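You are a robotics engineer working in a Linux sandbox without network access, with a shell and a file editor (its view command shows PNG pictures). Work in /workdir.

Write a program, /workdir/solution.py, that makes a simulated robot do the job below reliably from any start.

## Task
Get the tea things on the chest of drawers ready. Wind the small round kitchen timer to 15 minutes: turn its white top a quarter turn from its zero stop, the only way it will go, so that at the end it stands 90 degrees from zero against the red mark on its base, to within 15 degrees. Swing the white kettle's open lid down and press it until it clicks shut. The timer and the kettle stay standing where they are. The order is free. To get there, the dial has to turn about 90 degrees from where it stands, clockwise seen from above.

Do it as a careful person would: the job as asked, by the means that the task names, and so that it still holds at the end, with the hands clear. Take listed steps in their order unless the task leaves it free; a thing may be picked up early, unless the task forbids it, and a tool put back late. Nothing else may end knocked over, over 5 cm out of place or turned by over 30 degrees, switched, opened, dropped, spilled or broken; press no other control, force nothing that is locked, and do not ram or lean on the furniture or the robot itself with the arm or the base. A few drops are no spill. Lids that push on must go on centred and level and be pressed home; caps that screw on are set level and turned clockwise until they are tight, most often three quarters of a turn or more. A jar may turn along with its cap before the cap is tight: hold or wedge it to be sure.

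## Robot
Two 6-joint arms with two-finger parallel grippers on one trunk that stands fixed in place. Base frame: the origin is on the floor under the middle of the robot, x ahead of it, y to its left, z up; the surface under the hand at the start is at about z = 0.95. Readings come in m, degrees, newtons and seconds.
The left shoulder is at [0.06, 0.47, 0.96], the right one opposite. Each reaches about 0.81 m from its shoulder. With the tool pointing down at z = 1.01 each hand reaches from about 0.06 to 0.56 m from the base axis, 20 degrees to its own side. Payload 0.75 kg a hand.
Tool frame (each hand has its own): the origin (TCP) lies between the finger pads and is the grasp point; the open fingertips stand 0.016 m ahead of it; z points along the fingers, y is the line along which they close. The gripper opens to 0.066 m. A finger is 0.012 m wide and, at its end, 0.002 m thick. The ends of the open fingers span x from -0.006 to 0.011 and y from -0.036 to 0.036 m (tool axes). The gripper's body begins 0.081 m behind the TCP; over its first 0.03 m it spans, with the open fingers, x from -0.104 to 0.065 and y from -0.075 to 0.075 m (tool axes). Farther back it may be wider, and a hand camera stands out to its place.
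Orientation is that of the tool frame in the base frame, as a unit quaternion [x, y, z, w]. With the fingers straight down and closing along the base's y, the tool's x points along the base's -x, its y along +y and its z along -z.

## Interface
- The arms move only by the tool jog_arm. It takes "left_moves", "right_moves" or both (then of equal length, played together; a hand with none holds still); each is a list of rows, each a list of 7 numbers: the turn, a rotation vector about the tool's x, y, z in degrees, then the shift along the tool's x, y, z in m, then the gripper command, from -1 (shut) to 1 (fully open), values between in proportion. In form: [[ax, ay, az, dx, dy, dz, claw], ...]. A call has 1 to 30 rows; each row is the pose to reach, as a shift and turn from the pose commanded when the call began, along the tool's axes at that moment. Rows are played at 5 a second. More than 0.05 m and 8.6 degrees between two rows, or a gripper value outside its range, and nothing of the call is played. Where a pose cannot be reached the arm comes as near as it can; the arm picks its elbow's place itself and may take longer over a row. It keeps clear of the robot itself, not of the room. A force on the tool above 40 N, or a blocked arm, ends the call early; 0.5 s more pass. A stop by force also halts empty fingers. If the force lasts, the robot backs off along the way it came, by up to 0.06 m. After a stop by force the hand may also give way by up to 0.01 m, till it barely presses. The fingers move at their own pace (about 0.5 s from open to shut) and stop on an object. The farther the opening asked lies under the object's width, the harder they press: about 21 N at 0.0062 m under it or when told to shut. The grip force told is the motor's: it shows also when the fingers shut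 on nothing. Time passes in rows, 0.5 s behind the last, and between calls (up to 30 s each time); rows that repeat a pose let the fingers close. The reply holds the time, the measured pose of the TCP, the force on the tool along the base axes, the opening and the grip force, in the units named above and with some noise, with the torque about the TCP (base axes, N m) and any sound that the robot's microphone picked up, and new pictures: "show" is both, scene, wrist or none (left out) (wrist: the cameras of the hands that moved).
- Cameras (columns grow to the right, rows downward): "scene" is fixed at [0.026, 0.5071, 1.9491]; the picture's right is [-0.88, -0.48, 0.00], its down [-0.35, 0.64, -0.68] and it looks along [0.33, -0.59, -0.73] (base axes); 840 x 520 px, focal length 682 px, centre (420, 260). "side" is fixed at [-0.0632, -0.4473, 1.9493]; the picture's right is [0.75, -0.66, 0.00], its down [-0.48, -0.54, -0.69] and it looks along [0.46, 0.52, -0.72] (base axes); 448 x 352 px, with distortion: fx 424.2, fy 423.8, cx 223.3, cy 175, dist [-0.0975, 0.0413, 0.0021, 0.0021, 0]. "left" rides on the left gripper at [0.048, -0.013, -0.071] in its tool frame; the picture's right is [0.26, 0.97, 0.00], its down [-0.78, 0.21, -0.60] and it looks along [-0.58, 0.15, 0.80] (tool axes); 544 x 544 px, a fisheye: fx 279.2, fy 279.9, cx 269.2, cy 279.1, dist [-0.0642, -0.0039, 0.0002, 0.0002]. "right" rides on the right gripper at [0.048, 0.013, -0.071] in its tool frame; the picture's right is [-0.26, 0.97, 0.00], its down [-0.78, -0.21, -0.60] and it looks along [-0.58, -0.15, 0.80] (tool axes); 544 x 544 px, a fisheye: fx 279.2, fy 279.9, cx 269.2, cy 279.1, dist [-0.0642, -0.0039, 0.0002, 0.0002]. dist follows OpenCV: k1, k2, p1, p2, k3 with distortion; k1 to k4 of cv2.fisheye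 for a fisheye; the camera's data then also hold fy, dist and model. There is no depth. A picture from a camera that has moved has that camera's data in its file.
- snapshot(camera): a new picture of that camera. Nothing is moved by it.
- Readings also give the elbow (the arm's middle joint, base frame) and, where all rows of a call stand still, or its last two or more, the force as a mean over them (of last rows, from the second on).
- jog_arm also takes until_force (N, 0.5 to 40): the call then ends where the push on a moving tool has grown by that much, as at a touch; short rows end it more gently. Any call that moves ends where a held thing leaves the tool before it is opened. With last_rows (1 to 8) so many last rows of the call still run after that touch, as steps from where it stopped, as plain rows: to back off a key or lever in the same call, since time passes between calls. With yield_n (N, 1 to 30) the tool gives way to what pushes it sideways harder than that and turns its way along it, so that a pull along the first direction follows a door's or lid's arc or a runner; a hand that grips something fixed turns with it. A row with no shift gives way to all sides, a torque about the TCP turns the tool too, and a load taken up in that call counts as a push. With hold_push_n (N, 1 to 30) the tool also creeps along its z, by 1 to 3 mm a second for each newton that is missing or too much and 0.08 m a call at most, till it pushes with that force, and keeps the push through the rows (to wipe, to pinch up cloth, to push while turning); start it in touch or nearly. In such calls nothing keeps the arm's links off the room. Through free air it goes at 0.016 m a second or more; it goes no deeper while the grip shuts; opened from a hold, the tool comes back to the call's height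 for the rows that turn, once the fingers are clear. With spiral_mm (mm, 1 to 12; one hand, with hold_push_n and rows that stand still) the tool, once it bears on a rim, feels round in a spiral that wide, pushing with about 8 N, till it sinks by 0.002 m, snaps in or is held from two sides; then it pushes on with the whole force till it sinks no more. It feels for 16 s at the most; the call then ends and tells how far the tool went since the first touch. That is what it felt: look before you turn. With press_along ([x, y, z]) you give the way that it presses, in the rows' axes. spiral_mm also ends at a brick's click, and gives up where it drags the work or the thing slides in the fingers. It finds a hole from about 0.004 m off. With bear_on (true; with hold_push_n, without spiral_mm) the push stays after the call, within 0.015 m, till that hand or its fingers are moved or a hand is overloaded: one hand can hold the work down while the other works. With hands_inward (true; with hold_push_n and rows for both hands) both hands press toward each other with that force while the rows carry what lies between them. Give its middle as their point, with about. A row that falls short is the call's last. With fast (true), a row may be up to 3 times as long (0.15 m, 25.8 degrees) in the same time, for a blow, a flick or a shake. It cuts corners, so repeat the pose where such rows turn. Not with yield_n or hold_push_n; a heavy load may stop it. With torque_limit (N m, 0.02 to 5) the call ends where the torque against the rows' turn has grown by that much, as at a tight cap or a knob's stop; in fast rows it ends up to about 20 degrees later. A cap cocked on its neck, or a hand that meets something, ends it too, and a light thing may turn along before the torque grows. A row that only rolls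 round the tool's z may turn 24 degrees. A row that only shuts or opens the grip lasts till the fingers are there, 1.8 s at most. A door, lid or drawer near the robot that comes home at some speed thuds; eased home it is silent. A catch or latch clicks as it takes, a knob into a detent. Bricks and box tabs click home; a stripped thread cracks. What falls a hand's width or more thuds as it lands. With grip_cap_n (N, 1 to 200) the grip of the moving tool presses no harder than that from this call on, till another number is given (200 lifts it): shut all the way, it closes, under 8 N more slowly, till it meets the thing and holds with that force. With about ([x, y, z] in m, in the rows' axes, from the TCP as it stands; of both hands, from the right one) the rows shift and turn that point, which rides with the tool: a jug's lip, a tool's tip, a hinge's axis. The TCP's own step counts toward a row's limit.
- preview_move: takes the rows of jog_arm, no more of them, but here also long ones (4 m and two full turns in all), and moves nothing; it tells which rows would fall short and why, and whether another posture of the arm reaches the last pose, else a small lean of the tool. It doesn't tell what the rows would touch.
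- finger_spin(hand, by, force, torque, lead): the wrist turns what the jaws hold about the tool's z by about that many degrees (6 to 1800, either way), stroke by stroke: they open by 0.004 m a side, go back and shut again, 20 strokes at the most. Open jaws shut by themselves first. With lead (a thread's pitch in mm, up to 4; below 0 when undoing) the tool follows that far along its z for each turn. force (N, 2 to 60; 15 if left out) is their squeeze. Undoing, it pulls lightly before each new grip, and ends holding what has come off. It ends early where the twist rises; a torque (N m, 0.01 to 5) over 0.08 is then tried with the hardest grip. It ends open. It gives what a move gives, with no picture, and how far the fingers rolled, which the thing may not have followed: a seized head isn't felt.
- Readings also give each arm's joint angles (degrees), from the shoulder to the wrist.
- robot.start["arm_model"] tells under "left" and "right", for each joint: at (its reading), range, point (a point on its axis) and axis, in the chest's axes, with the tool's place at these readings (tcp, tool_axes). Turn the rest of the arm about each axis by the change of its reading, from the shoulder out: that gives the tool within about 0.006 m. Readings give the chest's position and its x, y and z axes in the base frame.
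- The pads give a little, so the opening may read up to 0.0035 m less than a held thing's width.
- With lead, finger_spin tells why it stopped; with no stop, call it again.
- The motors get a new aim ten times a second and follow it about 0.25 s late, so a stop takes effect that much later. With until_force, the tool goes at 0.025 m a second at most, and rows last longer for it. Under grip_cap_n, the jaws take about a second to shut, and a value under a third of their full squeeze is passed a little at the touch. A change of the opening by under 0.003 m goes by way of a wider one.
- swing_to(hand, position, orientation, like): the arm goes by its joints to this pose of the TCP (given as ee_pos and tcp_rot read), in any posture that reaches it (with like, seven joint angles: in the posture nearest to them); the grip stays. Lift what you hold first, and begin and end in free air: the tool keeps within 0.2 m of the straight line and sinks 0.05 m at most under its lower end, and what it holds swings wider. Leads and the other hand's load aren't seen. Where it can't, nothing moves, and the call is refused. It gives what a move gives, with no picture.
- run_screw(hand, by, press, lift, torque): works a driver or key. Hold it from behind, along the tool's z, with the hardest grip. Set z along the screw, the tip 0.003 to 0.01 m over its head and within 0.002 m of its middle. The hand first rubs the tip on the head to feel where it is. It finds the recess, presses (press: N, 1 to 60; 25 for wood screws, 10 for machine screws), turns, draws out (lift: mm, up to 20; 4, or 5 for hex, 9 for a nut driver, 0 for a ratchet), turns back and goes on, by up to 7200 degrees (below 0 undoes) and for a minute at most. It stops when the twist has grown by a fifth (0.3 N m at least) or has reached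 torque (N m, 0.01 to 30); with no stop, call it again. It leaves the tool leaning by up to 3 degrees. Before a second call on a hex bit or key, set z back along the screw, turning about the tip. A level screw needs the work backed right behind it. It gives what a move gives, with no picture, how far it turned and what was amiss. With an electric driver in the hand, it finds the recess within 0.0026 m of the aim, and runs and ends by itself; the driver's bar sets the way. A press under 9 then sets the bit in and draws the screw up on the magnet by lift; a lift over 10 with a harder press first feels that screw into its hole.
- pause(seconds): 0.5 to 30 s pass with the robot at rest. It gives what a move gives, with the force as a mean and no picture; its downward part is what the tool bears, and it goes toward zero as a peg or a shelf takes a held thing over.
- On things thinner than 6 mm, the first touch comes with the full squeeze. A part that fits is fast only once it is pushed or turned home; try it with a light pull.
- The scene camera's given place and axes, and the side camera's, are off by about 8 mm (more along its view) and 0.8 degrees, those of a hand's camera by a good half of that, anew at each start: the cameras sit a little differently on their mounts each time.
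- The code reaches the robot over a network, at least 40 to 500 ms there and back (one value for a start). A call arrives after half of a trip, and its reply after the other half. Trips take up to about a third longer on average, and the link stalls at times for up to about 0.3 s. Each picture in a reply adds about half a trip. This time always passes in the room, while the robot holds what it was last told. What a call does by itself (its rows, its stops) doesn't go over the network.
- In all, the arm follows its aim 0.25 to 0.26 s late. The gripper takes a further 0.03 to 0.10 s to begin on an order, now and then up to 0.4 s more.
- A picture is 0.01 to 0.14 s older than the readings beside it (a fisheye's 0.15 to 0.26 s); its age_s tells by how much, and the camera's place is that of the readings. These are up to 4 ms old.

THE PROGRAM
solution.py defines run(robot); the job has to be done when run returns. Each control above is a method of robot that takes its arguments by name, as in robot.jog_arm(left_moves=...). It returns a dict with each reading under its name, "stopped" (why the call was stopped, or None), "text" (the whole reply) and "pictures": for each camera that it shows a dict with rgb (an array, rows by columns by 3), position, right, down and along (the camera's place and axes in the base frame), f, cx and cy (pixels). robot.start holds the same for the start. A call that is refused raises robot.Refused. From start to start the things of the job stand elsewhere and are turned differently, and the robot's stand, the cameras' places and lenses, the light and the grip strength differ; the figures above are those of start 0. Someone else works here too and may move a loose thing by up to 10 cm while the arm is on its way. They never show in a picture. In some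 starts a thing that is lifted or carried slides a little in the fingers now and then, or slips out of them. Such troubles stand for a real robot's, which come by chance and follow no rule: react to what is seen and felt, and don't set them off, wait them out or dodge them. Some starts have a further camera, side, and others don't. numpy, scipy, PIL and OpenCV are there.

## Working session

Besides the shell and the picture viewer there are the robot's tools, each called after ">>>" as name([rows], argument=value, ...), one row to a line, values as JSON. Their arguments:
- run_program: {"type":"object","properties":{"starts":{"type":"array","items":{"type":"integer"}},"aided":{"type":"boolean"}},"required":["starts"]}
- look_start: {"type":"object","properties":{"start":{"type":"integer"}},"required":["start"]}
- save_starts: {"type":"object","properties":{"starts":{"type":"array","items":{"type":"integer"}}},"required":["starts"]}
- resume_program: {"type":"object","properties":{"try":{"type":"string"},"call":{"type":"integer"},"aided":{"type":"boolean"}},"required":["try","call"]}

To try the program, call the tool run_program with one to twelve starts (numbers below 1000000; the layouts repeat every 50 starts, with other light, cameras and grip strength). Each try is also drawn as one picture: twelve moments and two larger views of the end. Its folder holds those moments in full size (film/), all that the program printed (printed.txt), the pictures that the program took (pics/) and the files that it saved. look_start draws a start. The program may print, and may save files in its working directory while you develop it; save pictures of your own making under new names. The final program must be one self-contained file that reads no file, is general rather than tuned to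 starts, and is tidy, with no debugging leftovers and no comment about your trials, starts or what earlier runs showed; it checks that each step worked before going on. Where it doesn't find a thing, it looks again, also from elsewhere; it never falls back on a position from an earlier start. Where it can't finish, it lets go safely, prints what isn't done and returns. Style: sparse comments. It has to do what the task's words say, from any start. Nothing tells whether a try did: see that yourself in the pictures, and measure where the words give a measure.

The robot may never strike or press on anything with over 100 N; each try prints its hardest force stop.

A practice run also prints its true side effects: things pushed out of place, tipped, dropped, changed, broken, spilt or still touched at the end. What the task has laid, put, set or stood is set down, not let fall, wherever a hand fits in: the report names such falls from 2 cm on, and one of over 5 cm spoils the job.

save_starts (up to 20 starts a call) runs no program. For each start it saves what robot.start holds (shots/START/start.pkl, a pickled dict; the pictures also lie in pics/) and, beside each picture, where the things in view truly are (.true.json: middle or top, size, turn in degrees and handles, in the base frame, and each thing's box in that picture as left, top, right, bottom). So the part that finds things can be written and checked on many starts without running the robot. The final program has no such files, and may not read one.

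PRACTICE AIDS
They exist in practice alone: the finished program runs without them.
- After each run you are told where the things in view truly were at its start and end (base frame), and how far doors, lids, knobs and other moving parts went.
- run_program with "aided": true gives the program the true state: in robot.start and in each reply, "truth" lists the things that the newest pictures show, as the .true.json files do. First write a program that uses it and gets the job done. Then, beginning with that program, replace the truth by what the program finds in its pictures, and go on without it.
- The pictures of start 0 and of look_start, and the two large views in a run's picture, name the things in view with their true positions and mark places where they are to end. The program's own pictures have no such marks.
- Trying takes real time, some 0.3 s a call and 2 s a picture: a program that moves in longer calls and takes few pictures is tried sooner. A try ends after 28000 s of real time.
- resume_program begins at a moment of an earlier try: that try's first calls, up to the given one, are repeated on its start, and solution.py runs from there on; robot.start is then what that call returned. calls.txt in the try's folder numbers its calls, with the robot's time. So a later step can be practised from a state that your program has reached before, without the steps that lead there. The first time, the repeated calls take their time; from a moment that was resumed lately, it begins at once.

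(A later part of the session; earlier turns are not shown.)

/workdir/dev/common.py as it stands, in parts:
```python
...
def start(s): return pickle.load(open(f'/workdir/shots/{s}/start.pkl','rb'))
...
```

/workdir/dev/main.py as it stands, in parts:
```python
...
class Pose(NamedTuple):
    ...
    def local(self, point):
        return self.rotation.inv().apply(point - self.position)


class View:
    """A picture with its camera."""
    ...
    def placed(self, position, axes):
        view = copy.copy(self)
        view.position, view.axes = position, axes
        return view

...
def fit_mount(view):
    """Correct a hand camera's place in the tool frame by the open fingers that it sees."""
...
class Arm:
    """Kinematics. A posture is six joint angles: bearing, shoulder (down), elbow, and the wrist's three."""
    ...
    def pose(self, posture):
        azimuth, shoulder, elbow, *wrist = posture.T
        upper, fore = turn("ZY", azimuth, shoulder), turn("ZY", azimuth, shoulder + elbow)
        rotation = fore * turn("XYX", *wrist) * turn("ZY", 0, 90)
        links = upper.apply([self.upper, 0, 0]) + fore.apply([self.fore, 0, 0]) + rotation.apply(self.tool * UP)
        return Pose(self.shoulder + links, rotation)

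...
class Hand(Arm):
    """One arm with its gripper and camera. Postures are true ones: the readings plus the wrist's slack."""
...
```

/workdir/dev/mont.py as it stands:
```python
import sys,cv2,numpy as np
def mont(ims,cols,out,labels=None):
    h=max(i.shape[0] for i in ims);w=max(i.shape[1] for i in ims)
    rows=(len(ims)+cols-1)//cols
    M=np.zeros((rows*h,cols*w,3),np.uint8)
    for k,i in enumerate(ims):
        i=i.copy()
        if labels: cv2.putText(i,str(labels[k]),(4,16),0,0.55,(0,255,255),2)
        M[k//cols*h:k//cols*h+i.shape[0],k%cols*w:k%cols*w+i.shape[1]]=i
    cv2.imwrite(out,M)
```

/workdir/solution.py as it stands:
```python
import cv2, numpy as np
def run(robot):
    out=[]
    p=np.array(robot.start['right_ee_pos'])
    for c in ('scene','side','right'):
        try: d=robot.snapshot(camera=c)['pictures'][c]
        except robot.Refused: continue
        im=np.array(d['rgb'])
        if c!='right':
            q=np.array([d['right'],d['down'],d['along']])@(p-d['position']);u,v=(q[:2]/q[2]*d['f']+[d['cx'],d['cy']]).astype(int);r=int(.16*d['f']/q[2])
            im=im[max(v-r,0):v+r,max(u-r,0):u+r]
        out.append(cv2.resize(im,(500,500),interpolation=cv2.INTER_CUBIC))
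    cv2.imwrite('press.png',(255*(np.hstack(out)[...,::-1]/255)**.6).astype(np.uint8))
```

>>> resume_program(try="010_start6", call=13)

```text
start 6: the program ran to its end; ended at 27 s after 3 calls; force stops 0; side effects: kettle lid is still touched; picture: runs/011_start6/film.png
truly, at the start (base frame, m): dial middle [0.412, -0.083, 0.998], turned to 0.0 degrees (shut 0.0, open 355.0); kettle lid middle [0.551, -0.013, 1.206], turned to 81.8 degrees (shut 0.0, open 82.0); sponge middle [0.394, -0.4, 0.966]; wood cleaner bottle trigger middle [0.565, -0.373, 1.175], turned to -0.0 degrees (shut 0.0, open 20.0); wood cleaner bottle middle [0.565, -0.41, 1.085], turned -90.0 degrees; kitchen timer middle [0.412, -0.083, 0.967], turned 79.0 degrees
truly, at the end (base frame, m): dial middle [0.412, -0.083, 0.998], turned to 0.0 degrees (shut 0.0, open 355.0); kettle lid middle [0.55, 0.037, 1.149], turned to -0.0 degrees (shut 0.0, open 82.0); kettle middle [0.55, 0.009, 1.048], turned -90.0 degrees; kettle switch middle [0.453, -0.014, 0.972], turned to 0.0 degrees (shut 0.0, open 14.0); kitchen timer middle [0.412, -0.083, 0.967], turned 79.0 degrees; top chest drawer middle [0.413, -0.1, 0.81], slid to 0.0 (shut 0.0, open 0.343); wood cleaner bottle trigger middle [0.565, -0.373, 1.175], turned to -0.0 degrees (shut 0.0, open 20.0)
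truly, parts that move: dial turns from 0 (shut) to 355 (open) degrees: 0 at the start, 0 to 0 on the way, 0 at the end; kettle lid turns from 0 (shut) to 82 (open) degrees: 81.8 at the start, -0 to 81.8 on the way, -0 at the end; wood cleaner bottle trigger turns from 0 (shut) to 20 (open) degrees: -0 at the start, -0 to -0 on the way, -0 at the end; kettle switch turns from 0 (shut) to 14 (open) degrees: 0 at the start, 0 to 0 on the way, 0 at the end; top chest drawer slides from 0 (shut) to 343 (open) mm: 0 at the start, 0 to 0 on the way, 0 at the end
```

View /workdir/runs/011_start6/press.png

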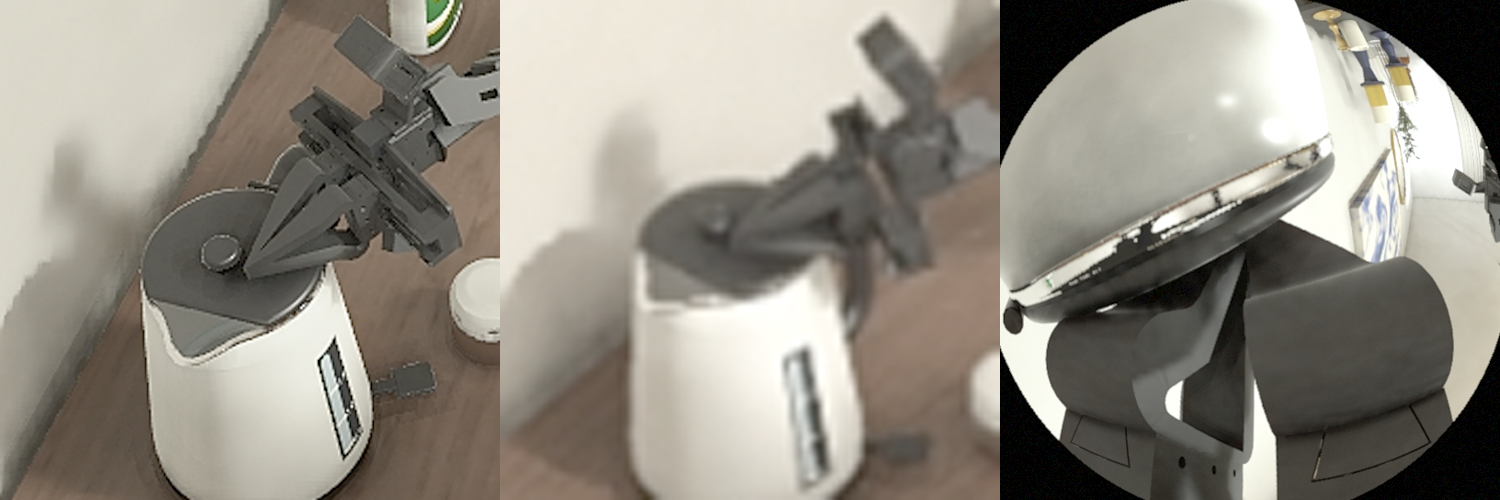

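```bash
cd /workdir; cat dev/main.py dev/wrap.py > solution.py
```

```text
(no output)
```

>>> run_program(starts=[7,35,9,22,38,17,16,5,2,18,29,32], aided=true)

```text
start 7: the program ran to its end; ended at 148 s after 97 calls; force stops 0; side effects: none; picture: runs/012_start7/film.png
truly, at the start (base frame, m): dial middle [0.433, -0.032, 0.998], turned to 0.0 degrees (shut 0.0, open 355.0); kettle lid middle [0.601, -0.113, 1.206], turned to 81.8 degrees (shut 0.0, open 82.0); sponge middle [0.438, -0.5, 0.966]; wood cleaner bottle trigger middle [0.615, -0.473, 1.175], turned to -0.0 degrees (shut 0.0, open 20.0); wood cleaner bottle middle [0.615, -0.51, 1.085], turned -90.0 degrees; kettle switch middle [0.503, -0.115, 0.972], turned to 0.0 degrees (shut 0.0, open 14.0)
truly, at the end (base frame, m): dial middle [0.429, -0.034, 0.998], turned to 88.5 degrees (shut 0.0, open 355.0); kettle lid middle [0.601, -0.063, 1.149], turned to -0.0 degrees (shut 0.0, open 82.0); sponge middle [0.438, -0.5, 0.966]; wood cleaner bottle trigger middle [0.615, -0.473, 1.175], turned to -0.0 degrees (shut 0.0, open 20.0); wood cleaner bottle middle [0.615, -0.51, 1.085], turned -90.0 degrees; kettle switch middle [0.503, -0.116, 0.972], turned to 0.0 degrees (shut 0.0, open 14.0)
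truly, parts that move: dial turns from 0 (shut) to 355 (open) degrees: 0 at the start, 0 to 90.3 on the way, 88.5 at the end; kettle lid turns from 0 (shut) to 82 (open) degrees: 81.8 at the start, -0 to 81.8 on the way, -0 at the end; wood cleaner bottle trigger turns from 0 (shut) to 20 (open) degrees: -0 at the start, -0 to -0 on the way, -0 at the end; kettle switch turns from 0 (shut) to 14 (open) degrees: 0 at the start, 0 to 0 on the way, 0 at the end; top chest drawer slides from 0 (shut) to 343 (open) mm: 0 at the start, 0 to 0 on the way, 0 at the end; second chest drawer slides from 0 (shut) to 343 (open) mm: 0 at the start, 0 to 0 on the way, 0 at the end
Done: shutting the kettle's lid.
  read_dial 0.0 mark -48 true [[0.0], [42.0]] pics 12 t 65.4
  turn_dial right head 62 lean 22.5 stroke 46
  read_dial 47.0 mark -48 true [[47.3], [43.0]] pics 16 t 105.1
  turn_dial right head 62 lean 22.5 stroke 46
  read_dial 88.0 mark -49 true [[89.0], [42.0]] pics 20 t 143.1
Done: winding the timer.

start 35: the program ran to its end; ended at 92 s after 53 calls; force stops 0; side effects: none; picture: runs/012_start35/film.png
truly, at the start (base frame, m): dial middle [0.401, 0.053, 0.998], turned to 0.0 degrees (shut 0.0, open 355.0); kettle lid middle [0.551, -0.063, 1.206], turned to 81.8 degrees (shut 0.0, open 82.0); sponge middle [0.432, -0.45, 0.966]; wood cleaner bottle trigger middle [0.565, -0.423, 1.175], turned to -0.0 degrees (shut 0.0, open 20.0); wood cleaner bottle middle [0.565, -0.46, 1.085], turned -90.0 degrees
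truly, at the end (base frame, m): dial middle [0.399, 0.054, 0.998], turned to 92.3 degrees (shut 0.0, open 355.0); kettle lid middle [0.551, -0.013, 1.149], turned to -0.0 degrees (shut 0.0, open 82.0); sponge middle [0.432, -0.45, 0.966]; wood cleaner bottle trigger middle [0.565, -0.423, 1.175], turned to -0.0 degrees (shut 0.0, open 20.0); wood cleaner bottle middle [0.565, -0.46, 1.085], turned -90.0 degrees
truly, parts that move: dial turns from 0 (shut) to 355 (open) degrees: 0 at the start, 0 to 93.8 on the way, 92.3 at the end; kettle lid turns from 0 (shut) to 82 (open) degrees: 81.8 at the start, -0 to 81.8 on the way, -0 at the end; wood cleaner bottle trigger turns from 0 (shut) to 20 (open) degrees: -0 at the start, -0 to -0 on the way, -0 at the end; kettle switch turns from 0 (shut) to 14 (open) degrees: 0 at the start, 0 to 0 on the way, 0 at the end; top chest drawer slides from 0 (shut) to 343 (open) mm: 0 at the start, 0 to 0 on the way, 0 at the end
Done: shutting the kettle's lid.
  read_dial 1.0 mark 94 true [[0.0], [-177.0]] pics 10 t 53.4
  turn_dial left head 6 lean 20.0 stroke 92
  read_dial 93.0 mark 95 true [[92.8], [-175.0]] pics 14 t 86.7
Done: winding the timer.

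start 9: the program ran to its end; ended at 121 s after 74 calls; force stops 0; side effects: none; picture: runs/012_start9/film.png
truly, at the start (base frame, m): dial middle [0.399, 0.058, 0.998], turned to 0.0 degrees (shut 0.0, open 355.0); kettle lid middle [0.551, -0.063, 1.206], turned to 81.8 degrees (shut 0.0, open 82.0); sponge middle [0.355, -0.343, 0.966]; wood cleaner bottle trigger middle [0.565, -0.423, 1.175], turned to -0.0 degrees (shut 0.0, open 20.0); wood cleaner bottle middle [0.565, -0.46, 1.085], turned -90.0 degrees
truly, at the end (base frame, m): dial middle [0.398, 0.058, 0.998], turned to 94.3 degrees (shut 0.0, open 355.0); kettle lid middle [0.551, -0.013, 1.149], turned to -0.0 degrees (shut 0.0, open 82.0); sponge middle [0.355, -0.343, 0.966]; wood cleaner bottle trigger middle [0.565, -0.423, 1.175], turned to -0.0 degrees (shut 0.0, open 20.0); wood cleaner bottle middle [0.565, -0.46, 1.085], turned -90.0 degrees
truly, parts that move: dial turns from 0 (shut) to 355 (open) degrees: 0 at the start, 0 to 96.3 on the way, 94.3 at the end; kettle lid turns from 0 (shut) to 82 (open) degrees: 81.8 at the start, -0 to 81.8 on the way, -0 at the end; wood cleaner bottle trigger turns from 0 (shut) to 20 (open) degrees: -0 at the start, -0 to -0 on the way, -0 at the end; kettle switch turns from 0 (shut) to 14 (open) degrees: 0 at the start, 0 to 0 on the way, 0 at the end; top chest drawer slides from 0 (shut) to 343 (open) mm: 0 at the start, 0 to 0 on the way, 0 at the end
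Done: shutting the kettle's lid.
  read_dial 0.0 mark -153 true [[0.0], [-63.0]] pics 12 t 68.6
  turn_dial left head 6 lean 20.0 stroke 93
  read_dial 95.0 mark -151 true [[95.2], [-61.0]] pics 16 t 111.5
Done: winding the timer.

start 22: the program ran to its end; ended at 118 s after 62 calls; force stops 0; side effects: none; picture: runs/012_start22/film.png
truly, at the start (base frame, m): dial middle [0.383, -0.083, 0.998], turned to 0.0 degrees (shut 0.0, open 355.0); kettle lid middle [0.551, -0.113, 1.206], turned to 81.8 degrees (shut 0.0, open 82.0); sponge middle [0.355, -0.534, 0.966]; wood cleaner bottle trigger middle [0.565, -0.473, 1.175], turned to -0.0 degrees (shut 0.0, open 20.0); wood cleaner bottle middle [0.565, -0.51, 1.085], turned -90.0 degrees; kettle switch middle [0.453, -0.115, 0.972], turned to 0.0 degrees (shut 0.0, open 14.0); kitchen timer middle [0.383, -0.083, 0.967], turned -140.0 degrees
truly, at the end (base frame, m): dial middle [0.382, -0.082, 0.998], turned to 90.0 degrees (shut 0.0, open 355.0); kettle lid middle [0.551, -0.063, 1.149], turned to -0.0 degrees (shut 0.0, open 82.0); sponge middle [0.355, -0.534, 0.966]; wood cleaner bottle trigger middle [0.565, -0.473, 1.175], turned to -0.0 degrees (shut 0.0, open 20.0); wood cleaner bottle middle [0.565, -0.51, 1.085], turned -90.0 degrees; kettle switch middle [0.453, -0.116, 0.972], turned to 0.0 degrees (shut 0.0, open 14.0); kitchen timer middle [0.382, -0.082, 0.967], turned -140.0 degrees
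truly, parts that move: dial turns from 0 (shut) to 355 (open) degrees: 0 at the start, 0 to 92.4 on the way, 90 at the end; kettle lid turns from 0 (shut) to 82 (open) degrees: 81.8 at the start, -0 to 81.8 on the way, -0 at the end; wood cleaner bottle trigger turns from 0 (shut) to 20 (open) degrees: -0 at the start, -0 to -0 on the way, -0 at the end; kettle switch turns from 0 (shut) to 14 (open) degrees: 0 at the start, 0 to 0 on the way, 0 at the end; top chest drawer slides from 0 (shut) to 343 (open) mm: 0 at the start, 0 to 0 on the way, 0 at the end; second chest drawer slides from 0 (shut) to 343 (open) mm: 0 at the start, 0 to 0 on the way, 0 at the end
Done: shutting the kettle's lid.
  read_dial 0.0 mark 130 true [[0.0], [-140.0]] pics 11 t 63.2
  turn_dial right head 207 lean 0.0 stroke 93
  read_dial 90.0 mark 130 true [[91.0], [-140.0]] pics 15 t 107.6
Done: winding the timer.

start 38: the program ran to its end; ended at 177 s after 94 calls; force stops 0; side effects: none; picture: runs/012_start38/film.png
truly, at the start (base frame, m): dial middle [0.461, 0.101, 0.998], turned to 0.0 degrees (shut 0.0, open 355.0); kettle lid middle [0.601, -0.113, 1.206], turned to 81.8 degrees (shut 0.0, open 82.0); sponge middle [0.405, -0.314, 0.966]; wood cleaner bottle trigger middle [0.615, -0.473, 1.175], turned to -0.0 degrees (shut 0.0, open 20.0); wood cleaner bottle middle [0.615, -0.51, 1.085], turned -90.0 degrees; kitchen timer middle [0.461, 0.101, 0.967], turned 25.0 degrees; kettle switch middle [0.503, -0.115, 0.972], turned to 0.0 degrees (shut 0.0, open 14.0)
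truly, at the end (base frame, m): dial middle [0.461, 0.101, 0.998], turned to 89.2 degrees (shut 0.0, open 355.0); kettle lid middle [0.601, -0.063, 1.149], turned to -0.0 degrees (shut 0.0, open 82.0); sponge middle [0.405, -0.314, 0.966]; wood cleaner bottle trigger middle [0.615, -0.473, 1.175], turned to -0.0 degrees (shut 0.0, open 20.0); wood cleaner bottle middle [0.615, -0.51, 1.085], turned -90.0 degrees; kitchen timer middle [0.461, 0.101, 0.967], turned 25.0 degrees
truly, parts that move: dial turns from 0 (shut) to 355 (open) degrees: 0 at the start, 0 to 93.4 on the way, 89.2 at the end; kettle lid turns from 0 (shut) to 82 (open) degrees: 81.8 at the start, -0 to 81.8 on the way, -0 at the end; wood cleaner bottle trigger turns from 0 (shut) to 20 (open) degrees: -0 at the start, -0 to -0 on the way, -0 at the end; kettle switch turns from 0 (shut) to 14 (open) degrees: 0 at the start, 0 to 0 on the way, 0 at the end; top chest drawer slides from 0 (shut) to 343 (open) mm: 0 at the start, 0 to 0 on the way, 0 at the end
Done: shutting the kettle's lid.
  read_dial 0.0 mark -65 true [[0.0], [25.0]] pics 15 t 84.0
  turn_dial left head 3 lean 15.0 stroke 93
  read_dial 91.0 mark -64 true [[90.4], [25.0]] pics 27 t 164.2
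Done: winding the timer.

start 17: the program ran to its end; ended at 139 s after 69 calls; force stops 0; side effects: none; picture: runs/012_start17/film.png
truly, at the start (base frame, m): dial middle [0.339, 0.007, 0.998], turned to 0.0 degrees (shut 0.0, open 355.0); kettle lid middle [0.551, -0.063, 1.206], turned to 81.8 degrees (shut 0.0, open 82.0); sponge middle [0.355, -0.309, 0.966]; wood cleaner bottle trigger middle [0.565, -0.423, 1.175], turned to -0.0 degrees (shut 0.0, open 20.0); wood cleaner bottle middle [0.565, -0.46, 1.085], turned -90.0 degrees
truly, at the end (base frame, m): dial middle [0.339, 0.006, 0.998], turned to 90.6 degrees (shut 0.0, open 355.0); kettle lid middle [0.551, -0.013, 1.149], turned to -0.0 degrees (shut 0.0, open 82.0); sponge middle [0.355, -0.309, 0.966]; wood cleaner bottle trigger middle [0.565, -0.423, 1.175], turned to -0.0 degrees (shut 0.0, open 20.0); wood cleaner bottle middle [0.565, -0.46, 1.085], turned -90.0 degrees
truly, parts that move: dial turns from 0 (shut) to 355 (open) degrees: 0 at the start, 0 to 92.3 on the way, 90.6 at the end; kettle lid turns from 0 (shut) to 82 (open) degrees: 81.8 at the start, -0 to 81.8 on the way, -0 at the end; wood cleaner bottle trigger turns from 0 (shut) to 20 (open) degrees: -0 at the start, -0 to -0 on the way, -0 at the end; kettle switch turns from 0 (shut) to 14 (open) degrees: 0 at the start, 0 to 0 on the way, 0 at the end; top chest drawer slides from 0 (shut) to 343 (open) mm: 0 at the start, 0 to 0 on the way, 0 at the end; second chest drawer slides from 0 (shut) to 343 (open) mm: 0 at the start, 0 to 0 on the way, 0 at the end
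Done: shutting the kettle's lid.
  read_dial 1.0 mark 59 true [[0.0], [149.0]] pics 12 t 82.9
  turn_dial left head -13 lean 15.0 stroke 92
  read_dial 92.0 mark 58 true [[91.3], [149.0]] pics 16 t 131.3
Done: winding the timer.

start 16: the program ran to its end; ended at 160 s after 98 calls; force stops 0; side effects: none; picture: runs/012_start16/film.png
truly, at the start (base frame, m): dial middle [0.37, -0.036, 0.998], turned to 0.0 degrees (shut 0.0, open 355.0); kettle lid middle [0.551, -0.113, 1.206], turned to 81.8 degrees (shut 0.0, open 82.0); sponge middle [0.355, -0.425, 0.966]; wood cleaner bottle trigger middle [0.565, -0.473, 1.175], turned to -0.0 degrees (shut 0.0, open 20.0); wood cleaner bottle middle [0.565, -0.51, 1.085], turned -90.0 degrees; kettle switch middle [0.453, -0.115, 0.972], turned to 0.0 degrees (shut 0.0, open 14.0)
truly, at the end (base frame, m): dial middle [0.37, -0.037, 0.998], turned to 89.5 degrees (shut 0.0, open 355.0); kettle lid middle [0.551, -0.063, 1.149], turned to -0.0 degrees (shut 0.0, open 82.0); sponge middle [0.355, -0.425, 0.966]; wood cleaner bottle trigger middle [0.565, -0.473, 1.175], turned to -0.0 degrees (shut 0.0, open 20.0); wood cleaner bottle middle [0.565, -0.51, 1.085], turned -90.0 degrees; kettle switch middle [0.453, -0.115, 0.972], turned to 0.0 degrees (shut 0.0, open 14.0)
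truly, parts that move: dial turns from 0 (shut) to 355 (open) degrees: 0 at the start, 0 to 93.2 on the way, 89.5 at the end; kettle lid turns from 0 (shut) to 82 (open) degrees: 81.8 at the start, -0 to 81.8 on the way, -0 at the end; wood cleaner bottle trigger turns from 0 (shut) to 20 (open) degrees: -0 at the start, -0 to -0 on the way, -0 at the end; kettle switch turns from 0 (shut) to 14 (open) degrees: 0 at the start, 0 to 0 on the way, 0 at the end; top chest drawer slides from 0 (shut) to 343 (open) mm: 0 at the start, 0 to 0 on the way, 0 at the end; second chest drawer slides from 0 (shut) to 343 (open) mm: 0 at the start, 0 to 0 on the way, 0 at the end
Done: shutting the kettle's lid.
  read_dial -1.0 mark 47 true [[0.0], [138.0]] pics 15 t 76.3
  turn_dial right head 83 lean 15.0 stroke 94
  read_dial 90.0 mark 46 true [[90.2], [137.0]] pics 27 t 153.2
Done: winding the timer.

start 5: the program ran to its end; ended at 129 s after 62 calls; force stops 0; side effects: none; picture: runs/012_start5/film.png
truly, at the start (base frame, m): dial middle [0.389, 0.118, 0.998], turned to 0.0 degrees (shut 0.0, open 355.0); kettle lid middle [0.551, -0.013, 1.206], turned to 81.8 degrees (shut 0.0, open 82.0); sponge middle [0.403, -0.4, 0.966]; wood cleaner bottle trigger middle [0.565, -0.373, 1.175], turned to -0.0 degrees (shut 0.0, open 20.0); wood cleaner bottle middle [0.565, -0.41, 1.085], turned -90.0 degrees; kitchen timer middle [0.389, 0.118, 0.967], turned -18.0 degrees
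truly, at the end (base frame, m): dial middle [0.389, 0.118, 0.998], turned to 89.7 degrees (shut 0.0, open 355.0); kettle lid middle [0.551, 0.037, 1.149], turned to -0.0 degrees (shut 0.0, open 82.0); sponge middle [0.403, -0.4, 0.966]; wood cleaner bottle trigger middle [0.565, -0.373, 1.175], turned to -0.0 degrees (shut 0.0, open 20.0); wood cleaner bottle middle [0.565, -0.41, 1.085], turned -90.0 degrees; kitchen timer middle [0.389, 0.118, 0.967], turned -18.0 degrees
truly, parts that move: dial turns from 0 (shut) to 355 (open) degrees: 0 at the start, 0 to 92.5 on the way, 89.7 at the end; kettle lid turns from 0 (shut) to 82 (open) degrees: 81.8 at the start, -0 to 81.8 on the way, -0 at the end; wood cleaner bottle trigger turns from 0 (shut) to 20 (open) degrees: -0 at the start, -0 to -0 on the way, -0 at the end; kettle switch turns from 0 (shut) to 14 (open) degrees: 0 at the start, 0 to 0 on the way, 0 at the end; top chest drawer slides from 0 (shut) to 343 (open) mm: 0 at the start, 0 to 0 on the way, 0 at the end
Done: shutting the kettle's lid.
  read_dial 0.0 mark -110 true [[0.0], [-18.0]] pics 11 t 70.0
  turn_dial left head -93 lean 0.0 stroke 93
  read_dial 91.0 mark -110 true [[90.8], [-18.0]] pics 15 t 117.6
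Done: winding the timer.

start 2: the program ran to its end; ended at 92 s after 60 calls; force stops 0; side effects: none; picture: runs/012_start2/film.png
truly, at the start (base frame, m): dial middle [0.375, -0.061, 0.998], turned to 0.0 degrees (shut 0.0, open 355.0); kettle lid middle [0.551, -0.113, 1.206], turned to 81.8 degrees (shut 0.0, open 82.0); sponge middle [0.355, -0.554, 0.966]; wood cleaner bottle trigger middle [0.565, -0.473, 1.175], turned to -0.0 degrees (shut 0.0, open 20.0); wood cleaner bottle middle [0.565, -0.51, 1.085], turned -90.0 degrees; kettle switch middle [0.453, -0.115, 0.972], turned to 0.0 degrees (shut 0.0, open 14.0)
truly, at the end (base frame, m): dial middle [0.374, -0.062, 0.998], turned to 91.0 degrees (shut 0.0, open 355.0); kettle lid middle [0.551, -0.063, 1.149], turned to -0.0 degrees (shut 0.0, open 82.0); sponge middle [0.355, -0.554, 0.966]; wood cleaner bottle trigger middle [0.565, -0.473, 1.175], turned to -0.0 degrees (shut 0.0, open 20.0); wood cleaner bottle middle [0.565, -0.51, 1.085], turned -90.0 degrees; kettle switch middle [0.453, -0.115, 0.972], turned to 0.0 degrees (shut 0.0, open 14.0)
truly, parts that move: dial turns from 0 (shut) to 355 (open) degrees: 0 at the start, 0 to 92.7 on the way, 91 at the end; kettle lid turns from 0 (shut) to 82 (open) degrees: 81.8 at the start, -0 to 81.8 on the way, -0 at the end; wood cleaner bottle trigger turns from 0 (shut) to 20 (open) degrees: -0 at the start, -0 to -0 on the way, -0 at the end; kettle switch turns from 0 (shut) to 14 (open) degrees: 0 at the start, 0 to 0 on the way, 0 at the end; top chest drawer slides from 0 (shut) to 343 (open) mm: 0 at the start, 0 to 0 on the way, 0 at the end; second chest drawer slides from 0 (shut) to 343 (open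) mm: 0 at the start, 0 to 0 on the way, 0 at the end
Done: shutting the kettle's lid.
  read_dial -1.0 mark -80 true [[0.0], [9.0]] pics 10 t 48.8
  turn_dial right head 82 lean 12.5 stroke 94
  read_dial 91.0 mark -81 true [[91.5], [7.0]] pics 14 t 87.2
Done: winding the timer.

start 18: the program ran to its end; ended at 113 s after 65 calls; force stops 0; side effects: none; picture: runs/012_start18/film.png
truly, at the start (base frame, m): dial middle [0.403, -0.152, 0.998], turned to 0.0 degrees (shut 0.0, open 355.0); kettle lid middle [0.551, -0.013, 1.206], turned to 81.8 degrees (shut 0.0, open 82.0); sponge middle [0.355, -0.46, 0.966]; wood cleaner bottle trigger middle [0.565, -0.373, 1.175], turned to -0.0 degrees (shut 0.0, open 20.0); wood cleaner bottle middle [0.565, -0.41, 1.085], turned -90.0 degrees; kitchen timer middle [0.403, -0.152, 0.967], turned 133.0 degrees
truly, at the end (base frame, m): dial middle [0.403, -0.152, 0.998], turned to 90.5 degrees (shut 0.0, open 355.0); kettle lid middle [0.551, 0.037, 1.149], turned to -0.0 degrees (shut 0.0, open 82.0); sponge middle [0.355, -0.46, 0.966]; wood cleaner bottle trigger middle [0.565, -0.373, 1.175], turned to -0.0 degrees (shut 0.0, open 20.0); wood cleaner bottle middle [0.565, -0.41, 1.085], turned -90.0 degrees; kitchen timer middle [0.403, -0.152, 0.967], turned 132.0 degrees
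truly, parts that move: dial turns from 0 (shut) to 355 (open) degrees: 0 at the start, 0 to 92.7 on the way, 90.5 at the end; kettle lid turns from 0 (shut) to 82 (open) degrees: 81.8 at the start, -0 to 81.8 on the way, -0 at the end; wood cleaner bottle trigger turns from 0 (shut) to 20 (open) degrees: -0 at the start, -0 to -0 on the way, -0 at the end; kettle switch turns from 0 (shut) to 14 (open) degrees: 0 at the start, 0 to 0 on the way, 0 at the end; top chest drawer slides from 0 (shut) to 343 (open) mm: 0 at the start, 0 to 0 on the way, 0 at the end; second chest drawer slides from 0 (shut) to 343 (open) mm: 0 at the start, 0 to 0 on the way, 0 at the end
Done: shutting the kettle's lid.
  read_dial 0.0 mark 42 true [[0.0], [133.0]] pics 11 t 60.2
  turn_dial right head 138 lean 0.0 stroke 93
  read_dial 93.0 mark 42 true [[91.3], [132.0]] pics 15 t 104.7
Done: winding the timer.

start 29: the program ran to its end; ended at 111 s after 58 calls; force stops 0; side effects: none; picture: runs/012_start29/film.png
truly, at the start (base frame, m): dial middle [0.377, 0.088, 0.998], turned to 0.0 degrees (shut 0.0, open 355.0); kettle lid middle [0.551, -0.063, 1.206], turned to 81.8 degrees (shut 0.0, open 82.0); sponge middle [0.355, -0.378, 0.966]; wood cleaner bottle trigger middle [0.565, -0.423, 1.175], turned to -0.0 degrees (shut 0.0, open 20.0); wood cleaner bottle middle [0.565, -0.46, 1.085], turned -90.0 degrees; kitchen timer middle [0.377, 0.088, 0.967], turned 82.0 degrees
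truly, at the end (base frame, m): dial middle [0.377, 0.088, 0.998], turned to 90.9 degrees (shut 0.0, open 355.0); kettle lid middle [0.551, -0.013, 1.149], turned to -0.0 degrees (shut 0.0, open 82.0); sponge middle [0.355, -0.378, 0.966]; wood cleaner bottle trigger middle [0.565, -0.423, 1.175], turned to -0.0 degrees (shut 0.0, open 20.0); wood cleaner bottle middle [0.565, -0.46, 1.085], turned -90.0 degrees; kitchen timer middle [0.377, 0.088, 0.967], turned 82.0 degrees
truly, parts that move: dial turns from 0 (shut) to 355 (open) degrees: 0 at the start, 0 to 92.7 on the way, 90.9 at the end; kettle lid turns from 0 (shut) to 82 (open) degrees: 81.8 at the start, -0 to 81.8 on the way, -0 at the end; wood cleaner bottle trigger turns from 0 (shut) to 20 (open) degrees: -0 at the start, -0 to -0 on the way, -0 at the end; kettle switch turns from 0 (shut) to 14 (open) degrees: 0 at the start, 0 to 0 on the way, 0 at the end; top chest drawer slides from 0 (shut) to 343 (open) mm: 0 at the start, 0 to 0 on the way, 0 at the end
Done: shutting the kettle's lid.
  read_dial 0.0 mark -9 true [[0.0], [82.0]] pics 11 t 65.7
  turn_dial left head -56 lean 0.0 stroke 93
  read_dial 90.0 mark -10 true [[91.6], [82.0]] pics 15 t 102.9
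Done: winding the timer.

start 32: the program ran to its end; ended at 97 s after 63 calls; force stops 0; side effects: none; picture: runs/012_start32/film.png
truly, at the start (base frame, m): dial middle [0.306, 0.264, 0.998], turned to 0.0 degrees (shut 0.0, open 355.0); kettle lid middle [0.551, -0.013, 1.206], turned to 81.8 degrees (shut 0.0, open 82.0); kitchen timer middle [0.306, 0.264, 0.967], turned -23.0 degrees; wood cleaner bottle trigger middle [0.565, -0.373, 1.175], turned to -0.0 degrees (shut 0.0, open 20.0); wood cleaner bottle middle [0.565, -0.41, 1.085], turned -90.0 degrees; sponge middle [0.355, -0.217, 0.966]
truly, at the end (base frame, m): dial middle [0.306, 0.264, 0.998], turned to 88.2 degrees (shut 0.0, open 355.0); kettle lid middle [0.551, 0.037, 1.149], turned to -0.0 degrees (shut 0.0, open 82.0); kitchen timer middle [0.306, 0.264, 0.967], turned -23.0 degrees; wood cleaner bottle trigger middle [0.565, -0.373, 1.175], turned to -0.0 degrees (shut 0.0, open 20.0); wood cleaner bottle middle [0.565, -0.41, 1.085], turned -90.0 degrees; sponge middle [0.355, -0.217, 0.966]
truly, parts that move: dial turns from 0 (shut) to 355 (open) degrees: 0 at the start, 0 to 89.9 on the way, 88.2 at the end; kettle lid turns from 0 (shut) to 82 (open) degrees: 81.8 at the start, -0 to 81.8 on the way, -0 at the end; wood cleaner bottle trigger turns from 0 (shut) to 20 (open) degrees: -0 at the start, -0 to -0 on the way, -0 at the end; kettle switch turns from 0 (shut) to 14 (open) degrees: 0 at the start, 0 to 0 on the way, 0 at the end; top chest drawer slides from 0 (shut) to 343 (open) mm: 0 at the start, 0 to 0 on the way, 0 at the end
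Done: shutting the kettle's lid.
  read_dial 2.0 mark -112 true [[0.0], [-23.0]] pics 11 t 52.0
  turn_dial left head 6 lean 0.0 stroke 91
  read_dial 88.0 mark -113 true [[88.8], [-23.0]] pics 15 t 90.3
Done: winding the timer.
```

```bash
cd /workdir/dev; cat > a1.py <<'E'
import glob,re,sys,numpy as np
num=lambda s:np.array(re.findall(r'-?\d+\.?\d*(?:e[-+]\d+)?',s),float)
for f in sorted(sum([glob.glob(f'../runs/{p}/trace.txt') for p in sys.argv[1:]],[])):
    L=open(f).read().split('\n');out=[f[8:-10]]
    P=[(i,l) for i,l in enumerate(L) if ' play ' in l and 'tips' in l]
    g=lambda l,k:num(re.search(k+r' \[([^\]]*)\]',l).group(1))
    out.append('Fmax %d'%max(np.linalg.norm(g(l,' F')) for i,l in P))
    for i,l in enumerate(L):
        if '  twist' in l:
            p=[x for j,x in P if j<i][-4:];seen=[x for x in L[:i] if 'sight seen' in x][-1]
            out.append(f"| seen {g(seen,'seen')} w {p[0].split(' w ')[1][:11]} sink {np.round([1000*(g(p[0],'tips')[2]-g(x,'tips')[2]) for x in p[1:3]],1)} Fz {[int(g(x,' F')[2]) for x in p[:3]]}")
    q=[float(L[i-1].split()[-1]) for i,l in enumerate(L) if 'sight seen' in l and 'fit_edges' in L[i-1]]
    ql=[float(L[i-1].split()[-1]) for i,l in enumerate(L) if 'fit_lid K' in l]
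    out.append(f"| qd {min(q or [9])} ql {ql} mt {[l.split()[-1] for l in L if 'fit_mount' in l]}".replace("'",''))
    out.append('slack %.1f'%max([np.abs(g(l,'slack')).max() for l in L if 'sight seen' in l] or [0]))
    out+= [l for l in L if 'SETBACK' in l][:1]
    print(*out)
E
python3 a1.py '010*' '012*'
```

```text
010_start0 Fmax 26 | seen [-1.1  0.6 -3.4] w 0.0608 20.6 sink [0.1 0.4] Fz [0, 15, 15] | qd 0.98 ql [0.88, 0.67, 0.91] mt [0.97, 0.91] slack 3.2
010_start10 Fmax 24 | seen [-0.4  0.3 -5.4] w 0.0607 19.5 sink [ 0.4 -0.7] Fz [0, 8, 8] | qd 0.62 ql [0.97, 0.82, 0.91] mt [0.95, 0.84, 0.91] slack 1.3
010_start6 Fmax 26 | seen [ 0.9  0.9 -3.2] w 0.0606 32.9 sink [ 0.  -0.3] Fz [12, 13, 9] | qd 0.89 ql [0.94, 0.85, 0.7] mt [0.94] slack 3.4
010_start8 Fmax 28 | seen [-0.5 -0.  -2.9] w 0.0607 33.2 sink [ 0.2 -0.3] Fz [1, 10, 6] | qd 0.95 ql [0.91, 0.82, 0.85] mt [0.91, 0.95] slack 2.1
012_start16 Fmax 28 | seen [ 0.1  0.7 -6. ] w 0.0609 28.0 sink [0.  0.6] Fz [1, 5, 10] | qd 0.91 ql [0.85, 0.91, 0.85] mt [0.94, 0.95] slack 5.2
012_start17 Fmax 28 | seen [ 0.3  0.  -5.5] w 0.0608 32.8 sink [ 0.  -0.5] Fz [3, 15, 8] | qd 0.97 ql [0.91, 0.85, 0.79] mt [0.93, 0.96] slack 2.5
012_start18 Fmax 23 | seen [-0.  -0.2 -5. ] w 0.0607 20.9 sink [0.1 0.3] Fz [0, 21, 18] | qd 0.88 ql [1.0, 0.85, 0.73] mt [0.92] slack 3.3
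012_start2 Fmax 23 | seen [-0.4  0.2 -4.7] w 0.0608 33.0 sink [0.  1.1] Fz [1, 11, 7] | qd 0.92 ql [0.73, 0.64, 0.67] mt [0.95] slack 3.7
012_start22 Fmax 32 | seen [-0.3  1.1 -4.6] w 0.0609 32.9 sink [ 0.2 -0.1] Fz [0, 27, 16] | qd 0.86 ql [0.94, 0.88, 0.82] mt [0.93] slack 3.4
012_start29 Fmax 25 | seen [ 0.4  0.4 -3.4] w 0.0605 28.8 sink [0.3 0.3] Fz [7, 16, 19] | qd 0.81 ql [0.94, 0.85, 0.82] mt [0.94, 0.95] slack 3.9
012_start32 Fmax 21 | seen [ 0.3  0.4 -5. ] w 0.0604 32.8 sink [0.1 0.3] Fz [8, 21, 19] | qd 0.97 ql [0.97, 0.79, 0.55] mt [0.96, 0.97] slack 4.2
012_start35 Fmax 26 | seen [-0.5  0.6 -4.9] w 0.0608 30.8 sink [ 0.1 -0.1] Fz [1, 12, 14] | qd 0.97 ql [0.88, 0.79, 0.82] mt [0.95, 0.93] slack 1.8
012_start38 Fmax 27 | seen [-1.1  0.2 -4.8] w 0.0608 32.7 sink [0.1 0.1] Fz [2, 12, 6] | qd 0.97 ql [0.94, 0.94, 0.67] mt [0.87, 0.88] slack 2.2
012_start5 Fmax 27 | seen [ 0.4 -0.1 -4. ] w 0.0611 32.9 sink [ 0.  -0.4] Fz [1, 23, 16] | qd 0.92 ql [0.97, 0.85, 0.73] mt [0.92, 0.10, 0.94] slack 6.3
012_start7 Fmax 27 | seen [ 0.4 -0.7 -6.6] w 0.0607 29.0 sink [0.2 0.3] Fz [0, 13, 10] | seen [-1.4  0.9 -6.2] w 0.0603 29.0 sink [0.4 0.5] Fz [0, 0, 9] | qd 0.94 ql [0.94, 0.82, 0.7] mt [0.96] slack 3.3
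012_start9 Fmax 26 | seen [ 0.2  0.6 -4.4] w 0.0608 32.8 sink [ 0.3 -0.4] Fz [0, 12, 9] | qd 0.98 ql [0.91, 0.88, 0.73] mt [0.94, 0.89] slack 3.8
```

```bash
cd /workdir/dev; grep -h survey ../runs/01[02]*/trace.txt | grep -o '(True, True)\|(False, True)\|(True, False)\|(False, False)\|lid=[0-9]*' | paste - - | sort | uniq -c; grep -B3 -A3 'fit_mount.* 0.10' ../runs/012_start5/trace.txt | cut -c1-150; grep 'sight seen' ../runs/012_start5/trace.txt; grep -B1 -A1 'fit_edges 0.62' ../runs/010_start10/trace.txt | cut -c1-150
cat > v1.py <<'E'
from common import *
import sys
ims=[]
for a in sys.argv[1:]:
    r,i=a.split(':');p=pickle.load(open(f'../runs/{r}/log.pkl','rb'))['pics'][int(i)]['pic']
    im=cv2.imdecode(p['rgb'],1)[...,::-1];ims.append(cv2.resize(im,(im.shape[1]*500//im.shape[0],500)))
cv2.imwrite('m0.png',np.hstack(ims))
E
```

```text
      1 (False, False)	lid=0
      3 (False, True)	lid=0
      8 (True, False)	lid=0
     27 (True, True)	lid=0
     16 (True, True)	lid=82
  50.3   survey (True, False) Kettle(foot=array([0.5434, 0.0355, 0.95  ]), yaw=np.float64(90.12382094290871), lid=0) [0.3825 0.11   0.998 ]
  50.3 pic 6 left [[[0.389, 0.118, 0.998], 0.0], [[0.551, 0.037, 1.149], -0.0], [[0.389, 0.118, 0.967], -18.0, 0]]
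  50.3   fit_edges 0.1
  50.3   fit_mount [ 0.047  -0.0129 -0.0707] 0.10
  50.3   fit_edges 1.0
  50.3   sight seen [ -4.4  30.3 170.1] dial [0.4061 0.1319 0.9975] slack [ 0.1 -0.3  0. ]
  54.0   play l tips [0.3901 0.1454 1.1043] lead [1.7 0.6 5.4] rv [-44.6  -9.    0.1] F [-15.6  15.  -15.1] Tz 0.0 w 0.0659 0.1 dq [-0.2 -0.6] el 46
  50.3   sight seen [ -4.4  30.3 170.1] dial [0.4061 0.1319 0.9975] slack [ 0.1 -0.3  0. ]
  54.0   sight seen [ -2.3  -6.1 112.1] dial [0.3768 0.101  0.9968] slack [-6.1 -0.7 -0. ]
  56.4   sight seen [-0.  -0.6 64.8] dial [0.3747 0.1018 0.9953] slack [-6.3 -0.3  0.5]
  62.2   sight seen [-61.4   2.5  38.6] dial [0.3757 0.1044 0.9942] slack [-6.   0.1  2.2]
  70.0   sight seen [-79.2  -0.8  21.7] dial [0.3768 0.1044 0.9949] slack [-5.8 -0.1  1.6]
  81.5   sight seen [-1.   0.6 44.4] dial [0.3769 0.1042 0.9961] slack [-5.8 -0.2  1.7]
  84.2   sight seen [-2.8  2.  22.9] dial [0.3771 0.104  0.9959] slack [-5.8 -0.2  1.7]
  89.7   sight seen [ 0.4 -0.1 -4. ] dial [0.3777 0.104  0.996 ] slack [-5.8 -0.2  1.7]
 117.6   sight seen [-76.8  -2.   18.4] dial [0.3774 0.1038 0.9951] slack [-5.8 -0.2  1.7]
  77.4 pic 14 left [[[0.397, -0.017, 0.998], -0.0], [[0.551, -0.063, 1.149], -0.0], [[0.397, -0.017, 0.967], -44.0, 0]]
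  77.4   fit_edges 0.62
  77.4   sight seen [-0.4  0.3 -5.4] dial [ 0.3998 -0.0175  0.9985] slack [-0.5 -0.9 -0.9]
```

```bash
cd /workdir/dev; python3 v1.py 012_start5:6 010_start10:14 012_start32:3
```

```text
(no output)
```

View /workdir/dev/m0.png

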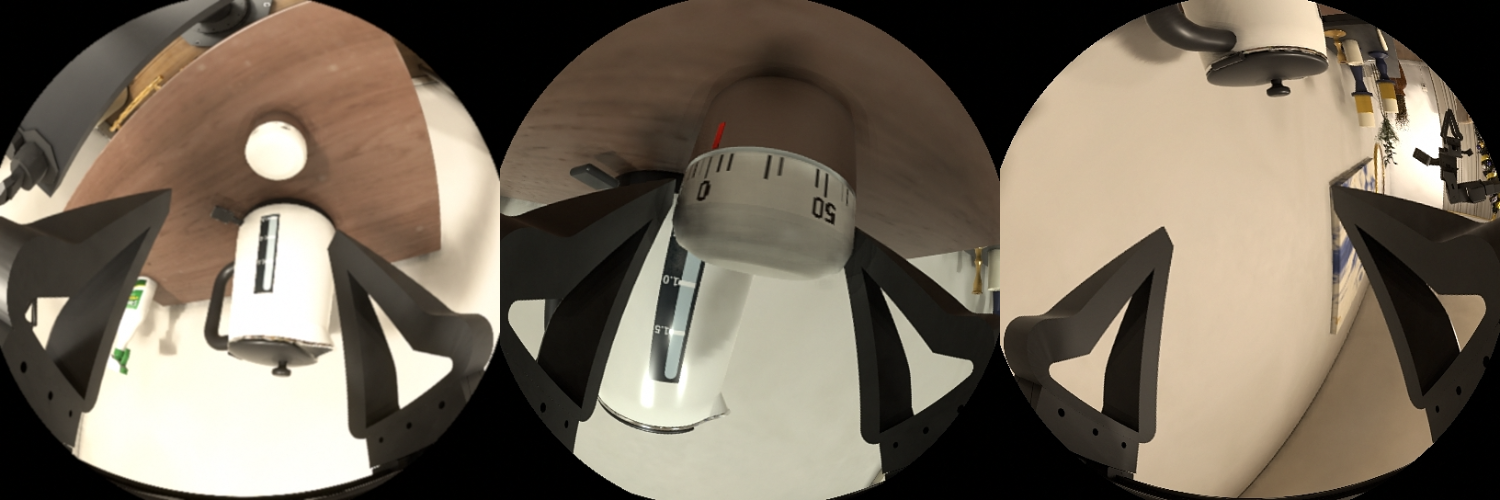

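```bash
cd /workdir/dev; cat > m1.py <<'E'
from common import *
import main
from main import *
from multiprocessing import Pool
np.set_printoptions(suppress=True,precision=1,linewidth=200)
def mount(A,pic,read):
    v=View(pic);p=A.pose(read);v=v.placed(p.local(v.position),p.rotation.inv().apply(v.axes));m,q=fit_mount(v)
    return q,np.r_[(m.position-v.position)*1000,Rot.align_vectors(m.axes,v.axes)[0].as_rotvec(degrees=True)]
def one(s):
    st=start(s);o=[]
    class R:start=st
    for side in('left','right'):
        h=Hand(R,side);o.append((f'shot {s} {side}',*mount(h,st['pictures'][side],h.read)))
    return o
def two(f):
    o=[];st=start(int(f.split('start')[1].split('/')[0])%50)
    for i,p in enumerate(pickle.load(open(f,'rb'))['pics']):
        if p['cam'] in('left','right') and i<10:
            o.append((f'{f[8:-8]}:{i} {p["cam"]}',*mount(Arm(st,p['cam']),{**p['pic'],'rgb':cv2.imdecode(p['pic']['rgb'],1)},p['read'])))
    return o
if __name__=='__main__':
    with Pool(4) as P:R=sum(P.map(one,sorted(int(d.split('/')[-1]) for d in glob.glob('../shots/*'))),[]),sum(P.map(two,sorted(glob.glob('../runs/01[02]*/log.pkl'))),[])
    for r in R:
        print(len(r),np.percentile([x[1] for x in r],[0,5,25,50])*100,np.array([x[2] for x in r if x[1]>.8]).std(0),np.abs([x[2] for x in r if x[1]>.8]).max(0))
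        for x in r:
            if x[1]<.7 or 'start5:' in x[0] or 'shot 5 ' in x[0]:print(x[0],round(x[1],2),x[2])
E
nproc; time python3 m1.py
```

```text
2
80 [18.2 67.3 74.3 84.5] [3.7 2.5 4.9 0.4 0.3 0.3] [11.2  7.  11.7  0.9  0.7  1. ]
shot 5 left 0.78 [-0.6 -2.7  1.2 -0.2  0.4 -0.5]
shot 5 right 0.93 [ 1.2 -2.6  3.8 -0.   0.4  0.3]
shot 8 left 0.68 [ 1.3  2.4 -4.4 -0.6  0.1 -0.8]
shot 11 left 0.68 [  7.4  -4.4 -10.    0.1  -0.1  -0.8]
shot 13 right 0.18 [ 0. -0.  0. -0.  0.  0.]
shot 19 left 0.69 [ 2.  -3.3  2.4 -0.2 -0.2 -0.6]
shot 24 left 0.67 [ 4.1 -3.4 -6.4 -0.4  0.4 -0.7]
shot 25 left 0.65 [ 5.9 -1.7 -9.1 -0.4  0.  -0.2]
shot 28 left 0.65 [ 1.2 -5.7 -4.4 -0.5 -0.  -0.4]
shot 39 left 0.67 [ 6.4 -1.  -1.7  0.   0.   0. ]
112 [10.  82.3 86.4 90.9] [3.6 2.9 4.8 0.3 0.4 0.4] [ 7.3  8.  10.3  0.6  0.7  0.8]
012_start5:1 right 0.92 [ 2.8 -3.2  4.  -0.   0.6  0.5]
012_start5:2 right 0.85 [ 2.  -3.   4.2 -0.1  0.4  0.5]
012_start5:3 right 0.91 [ 2.2 -3.3  4.4 -0.1  0.3  0.4]
012_start5:6 left 0.1 [ 0. -0.  0. -0.  0.  0.]
012_start5:7 left 0.94 [-0.9 -2.8  0.8 -0.1  0.5 -0.2]
012_start5:8 left 0.94 [-1.2 -2.9  0.7 -0.1  0.5 -0.3]
012_start5:9 left 0.94 [-0.6 -2.8  0.5 -0.2  0.4 -0.2]
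real	0m8.932s
user	0m15.612s
sys	0m1.649s
```

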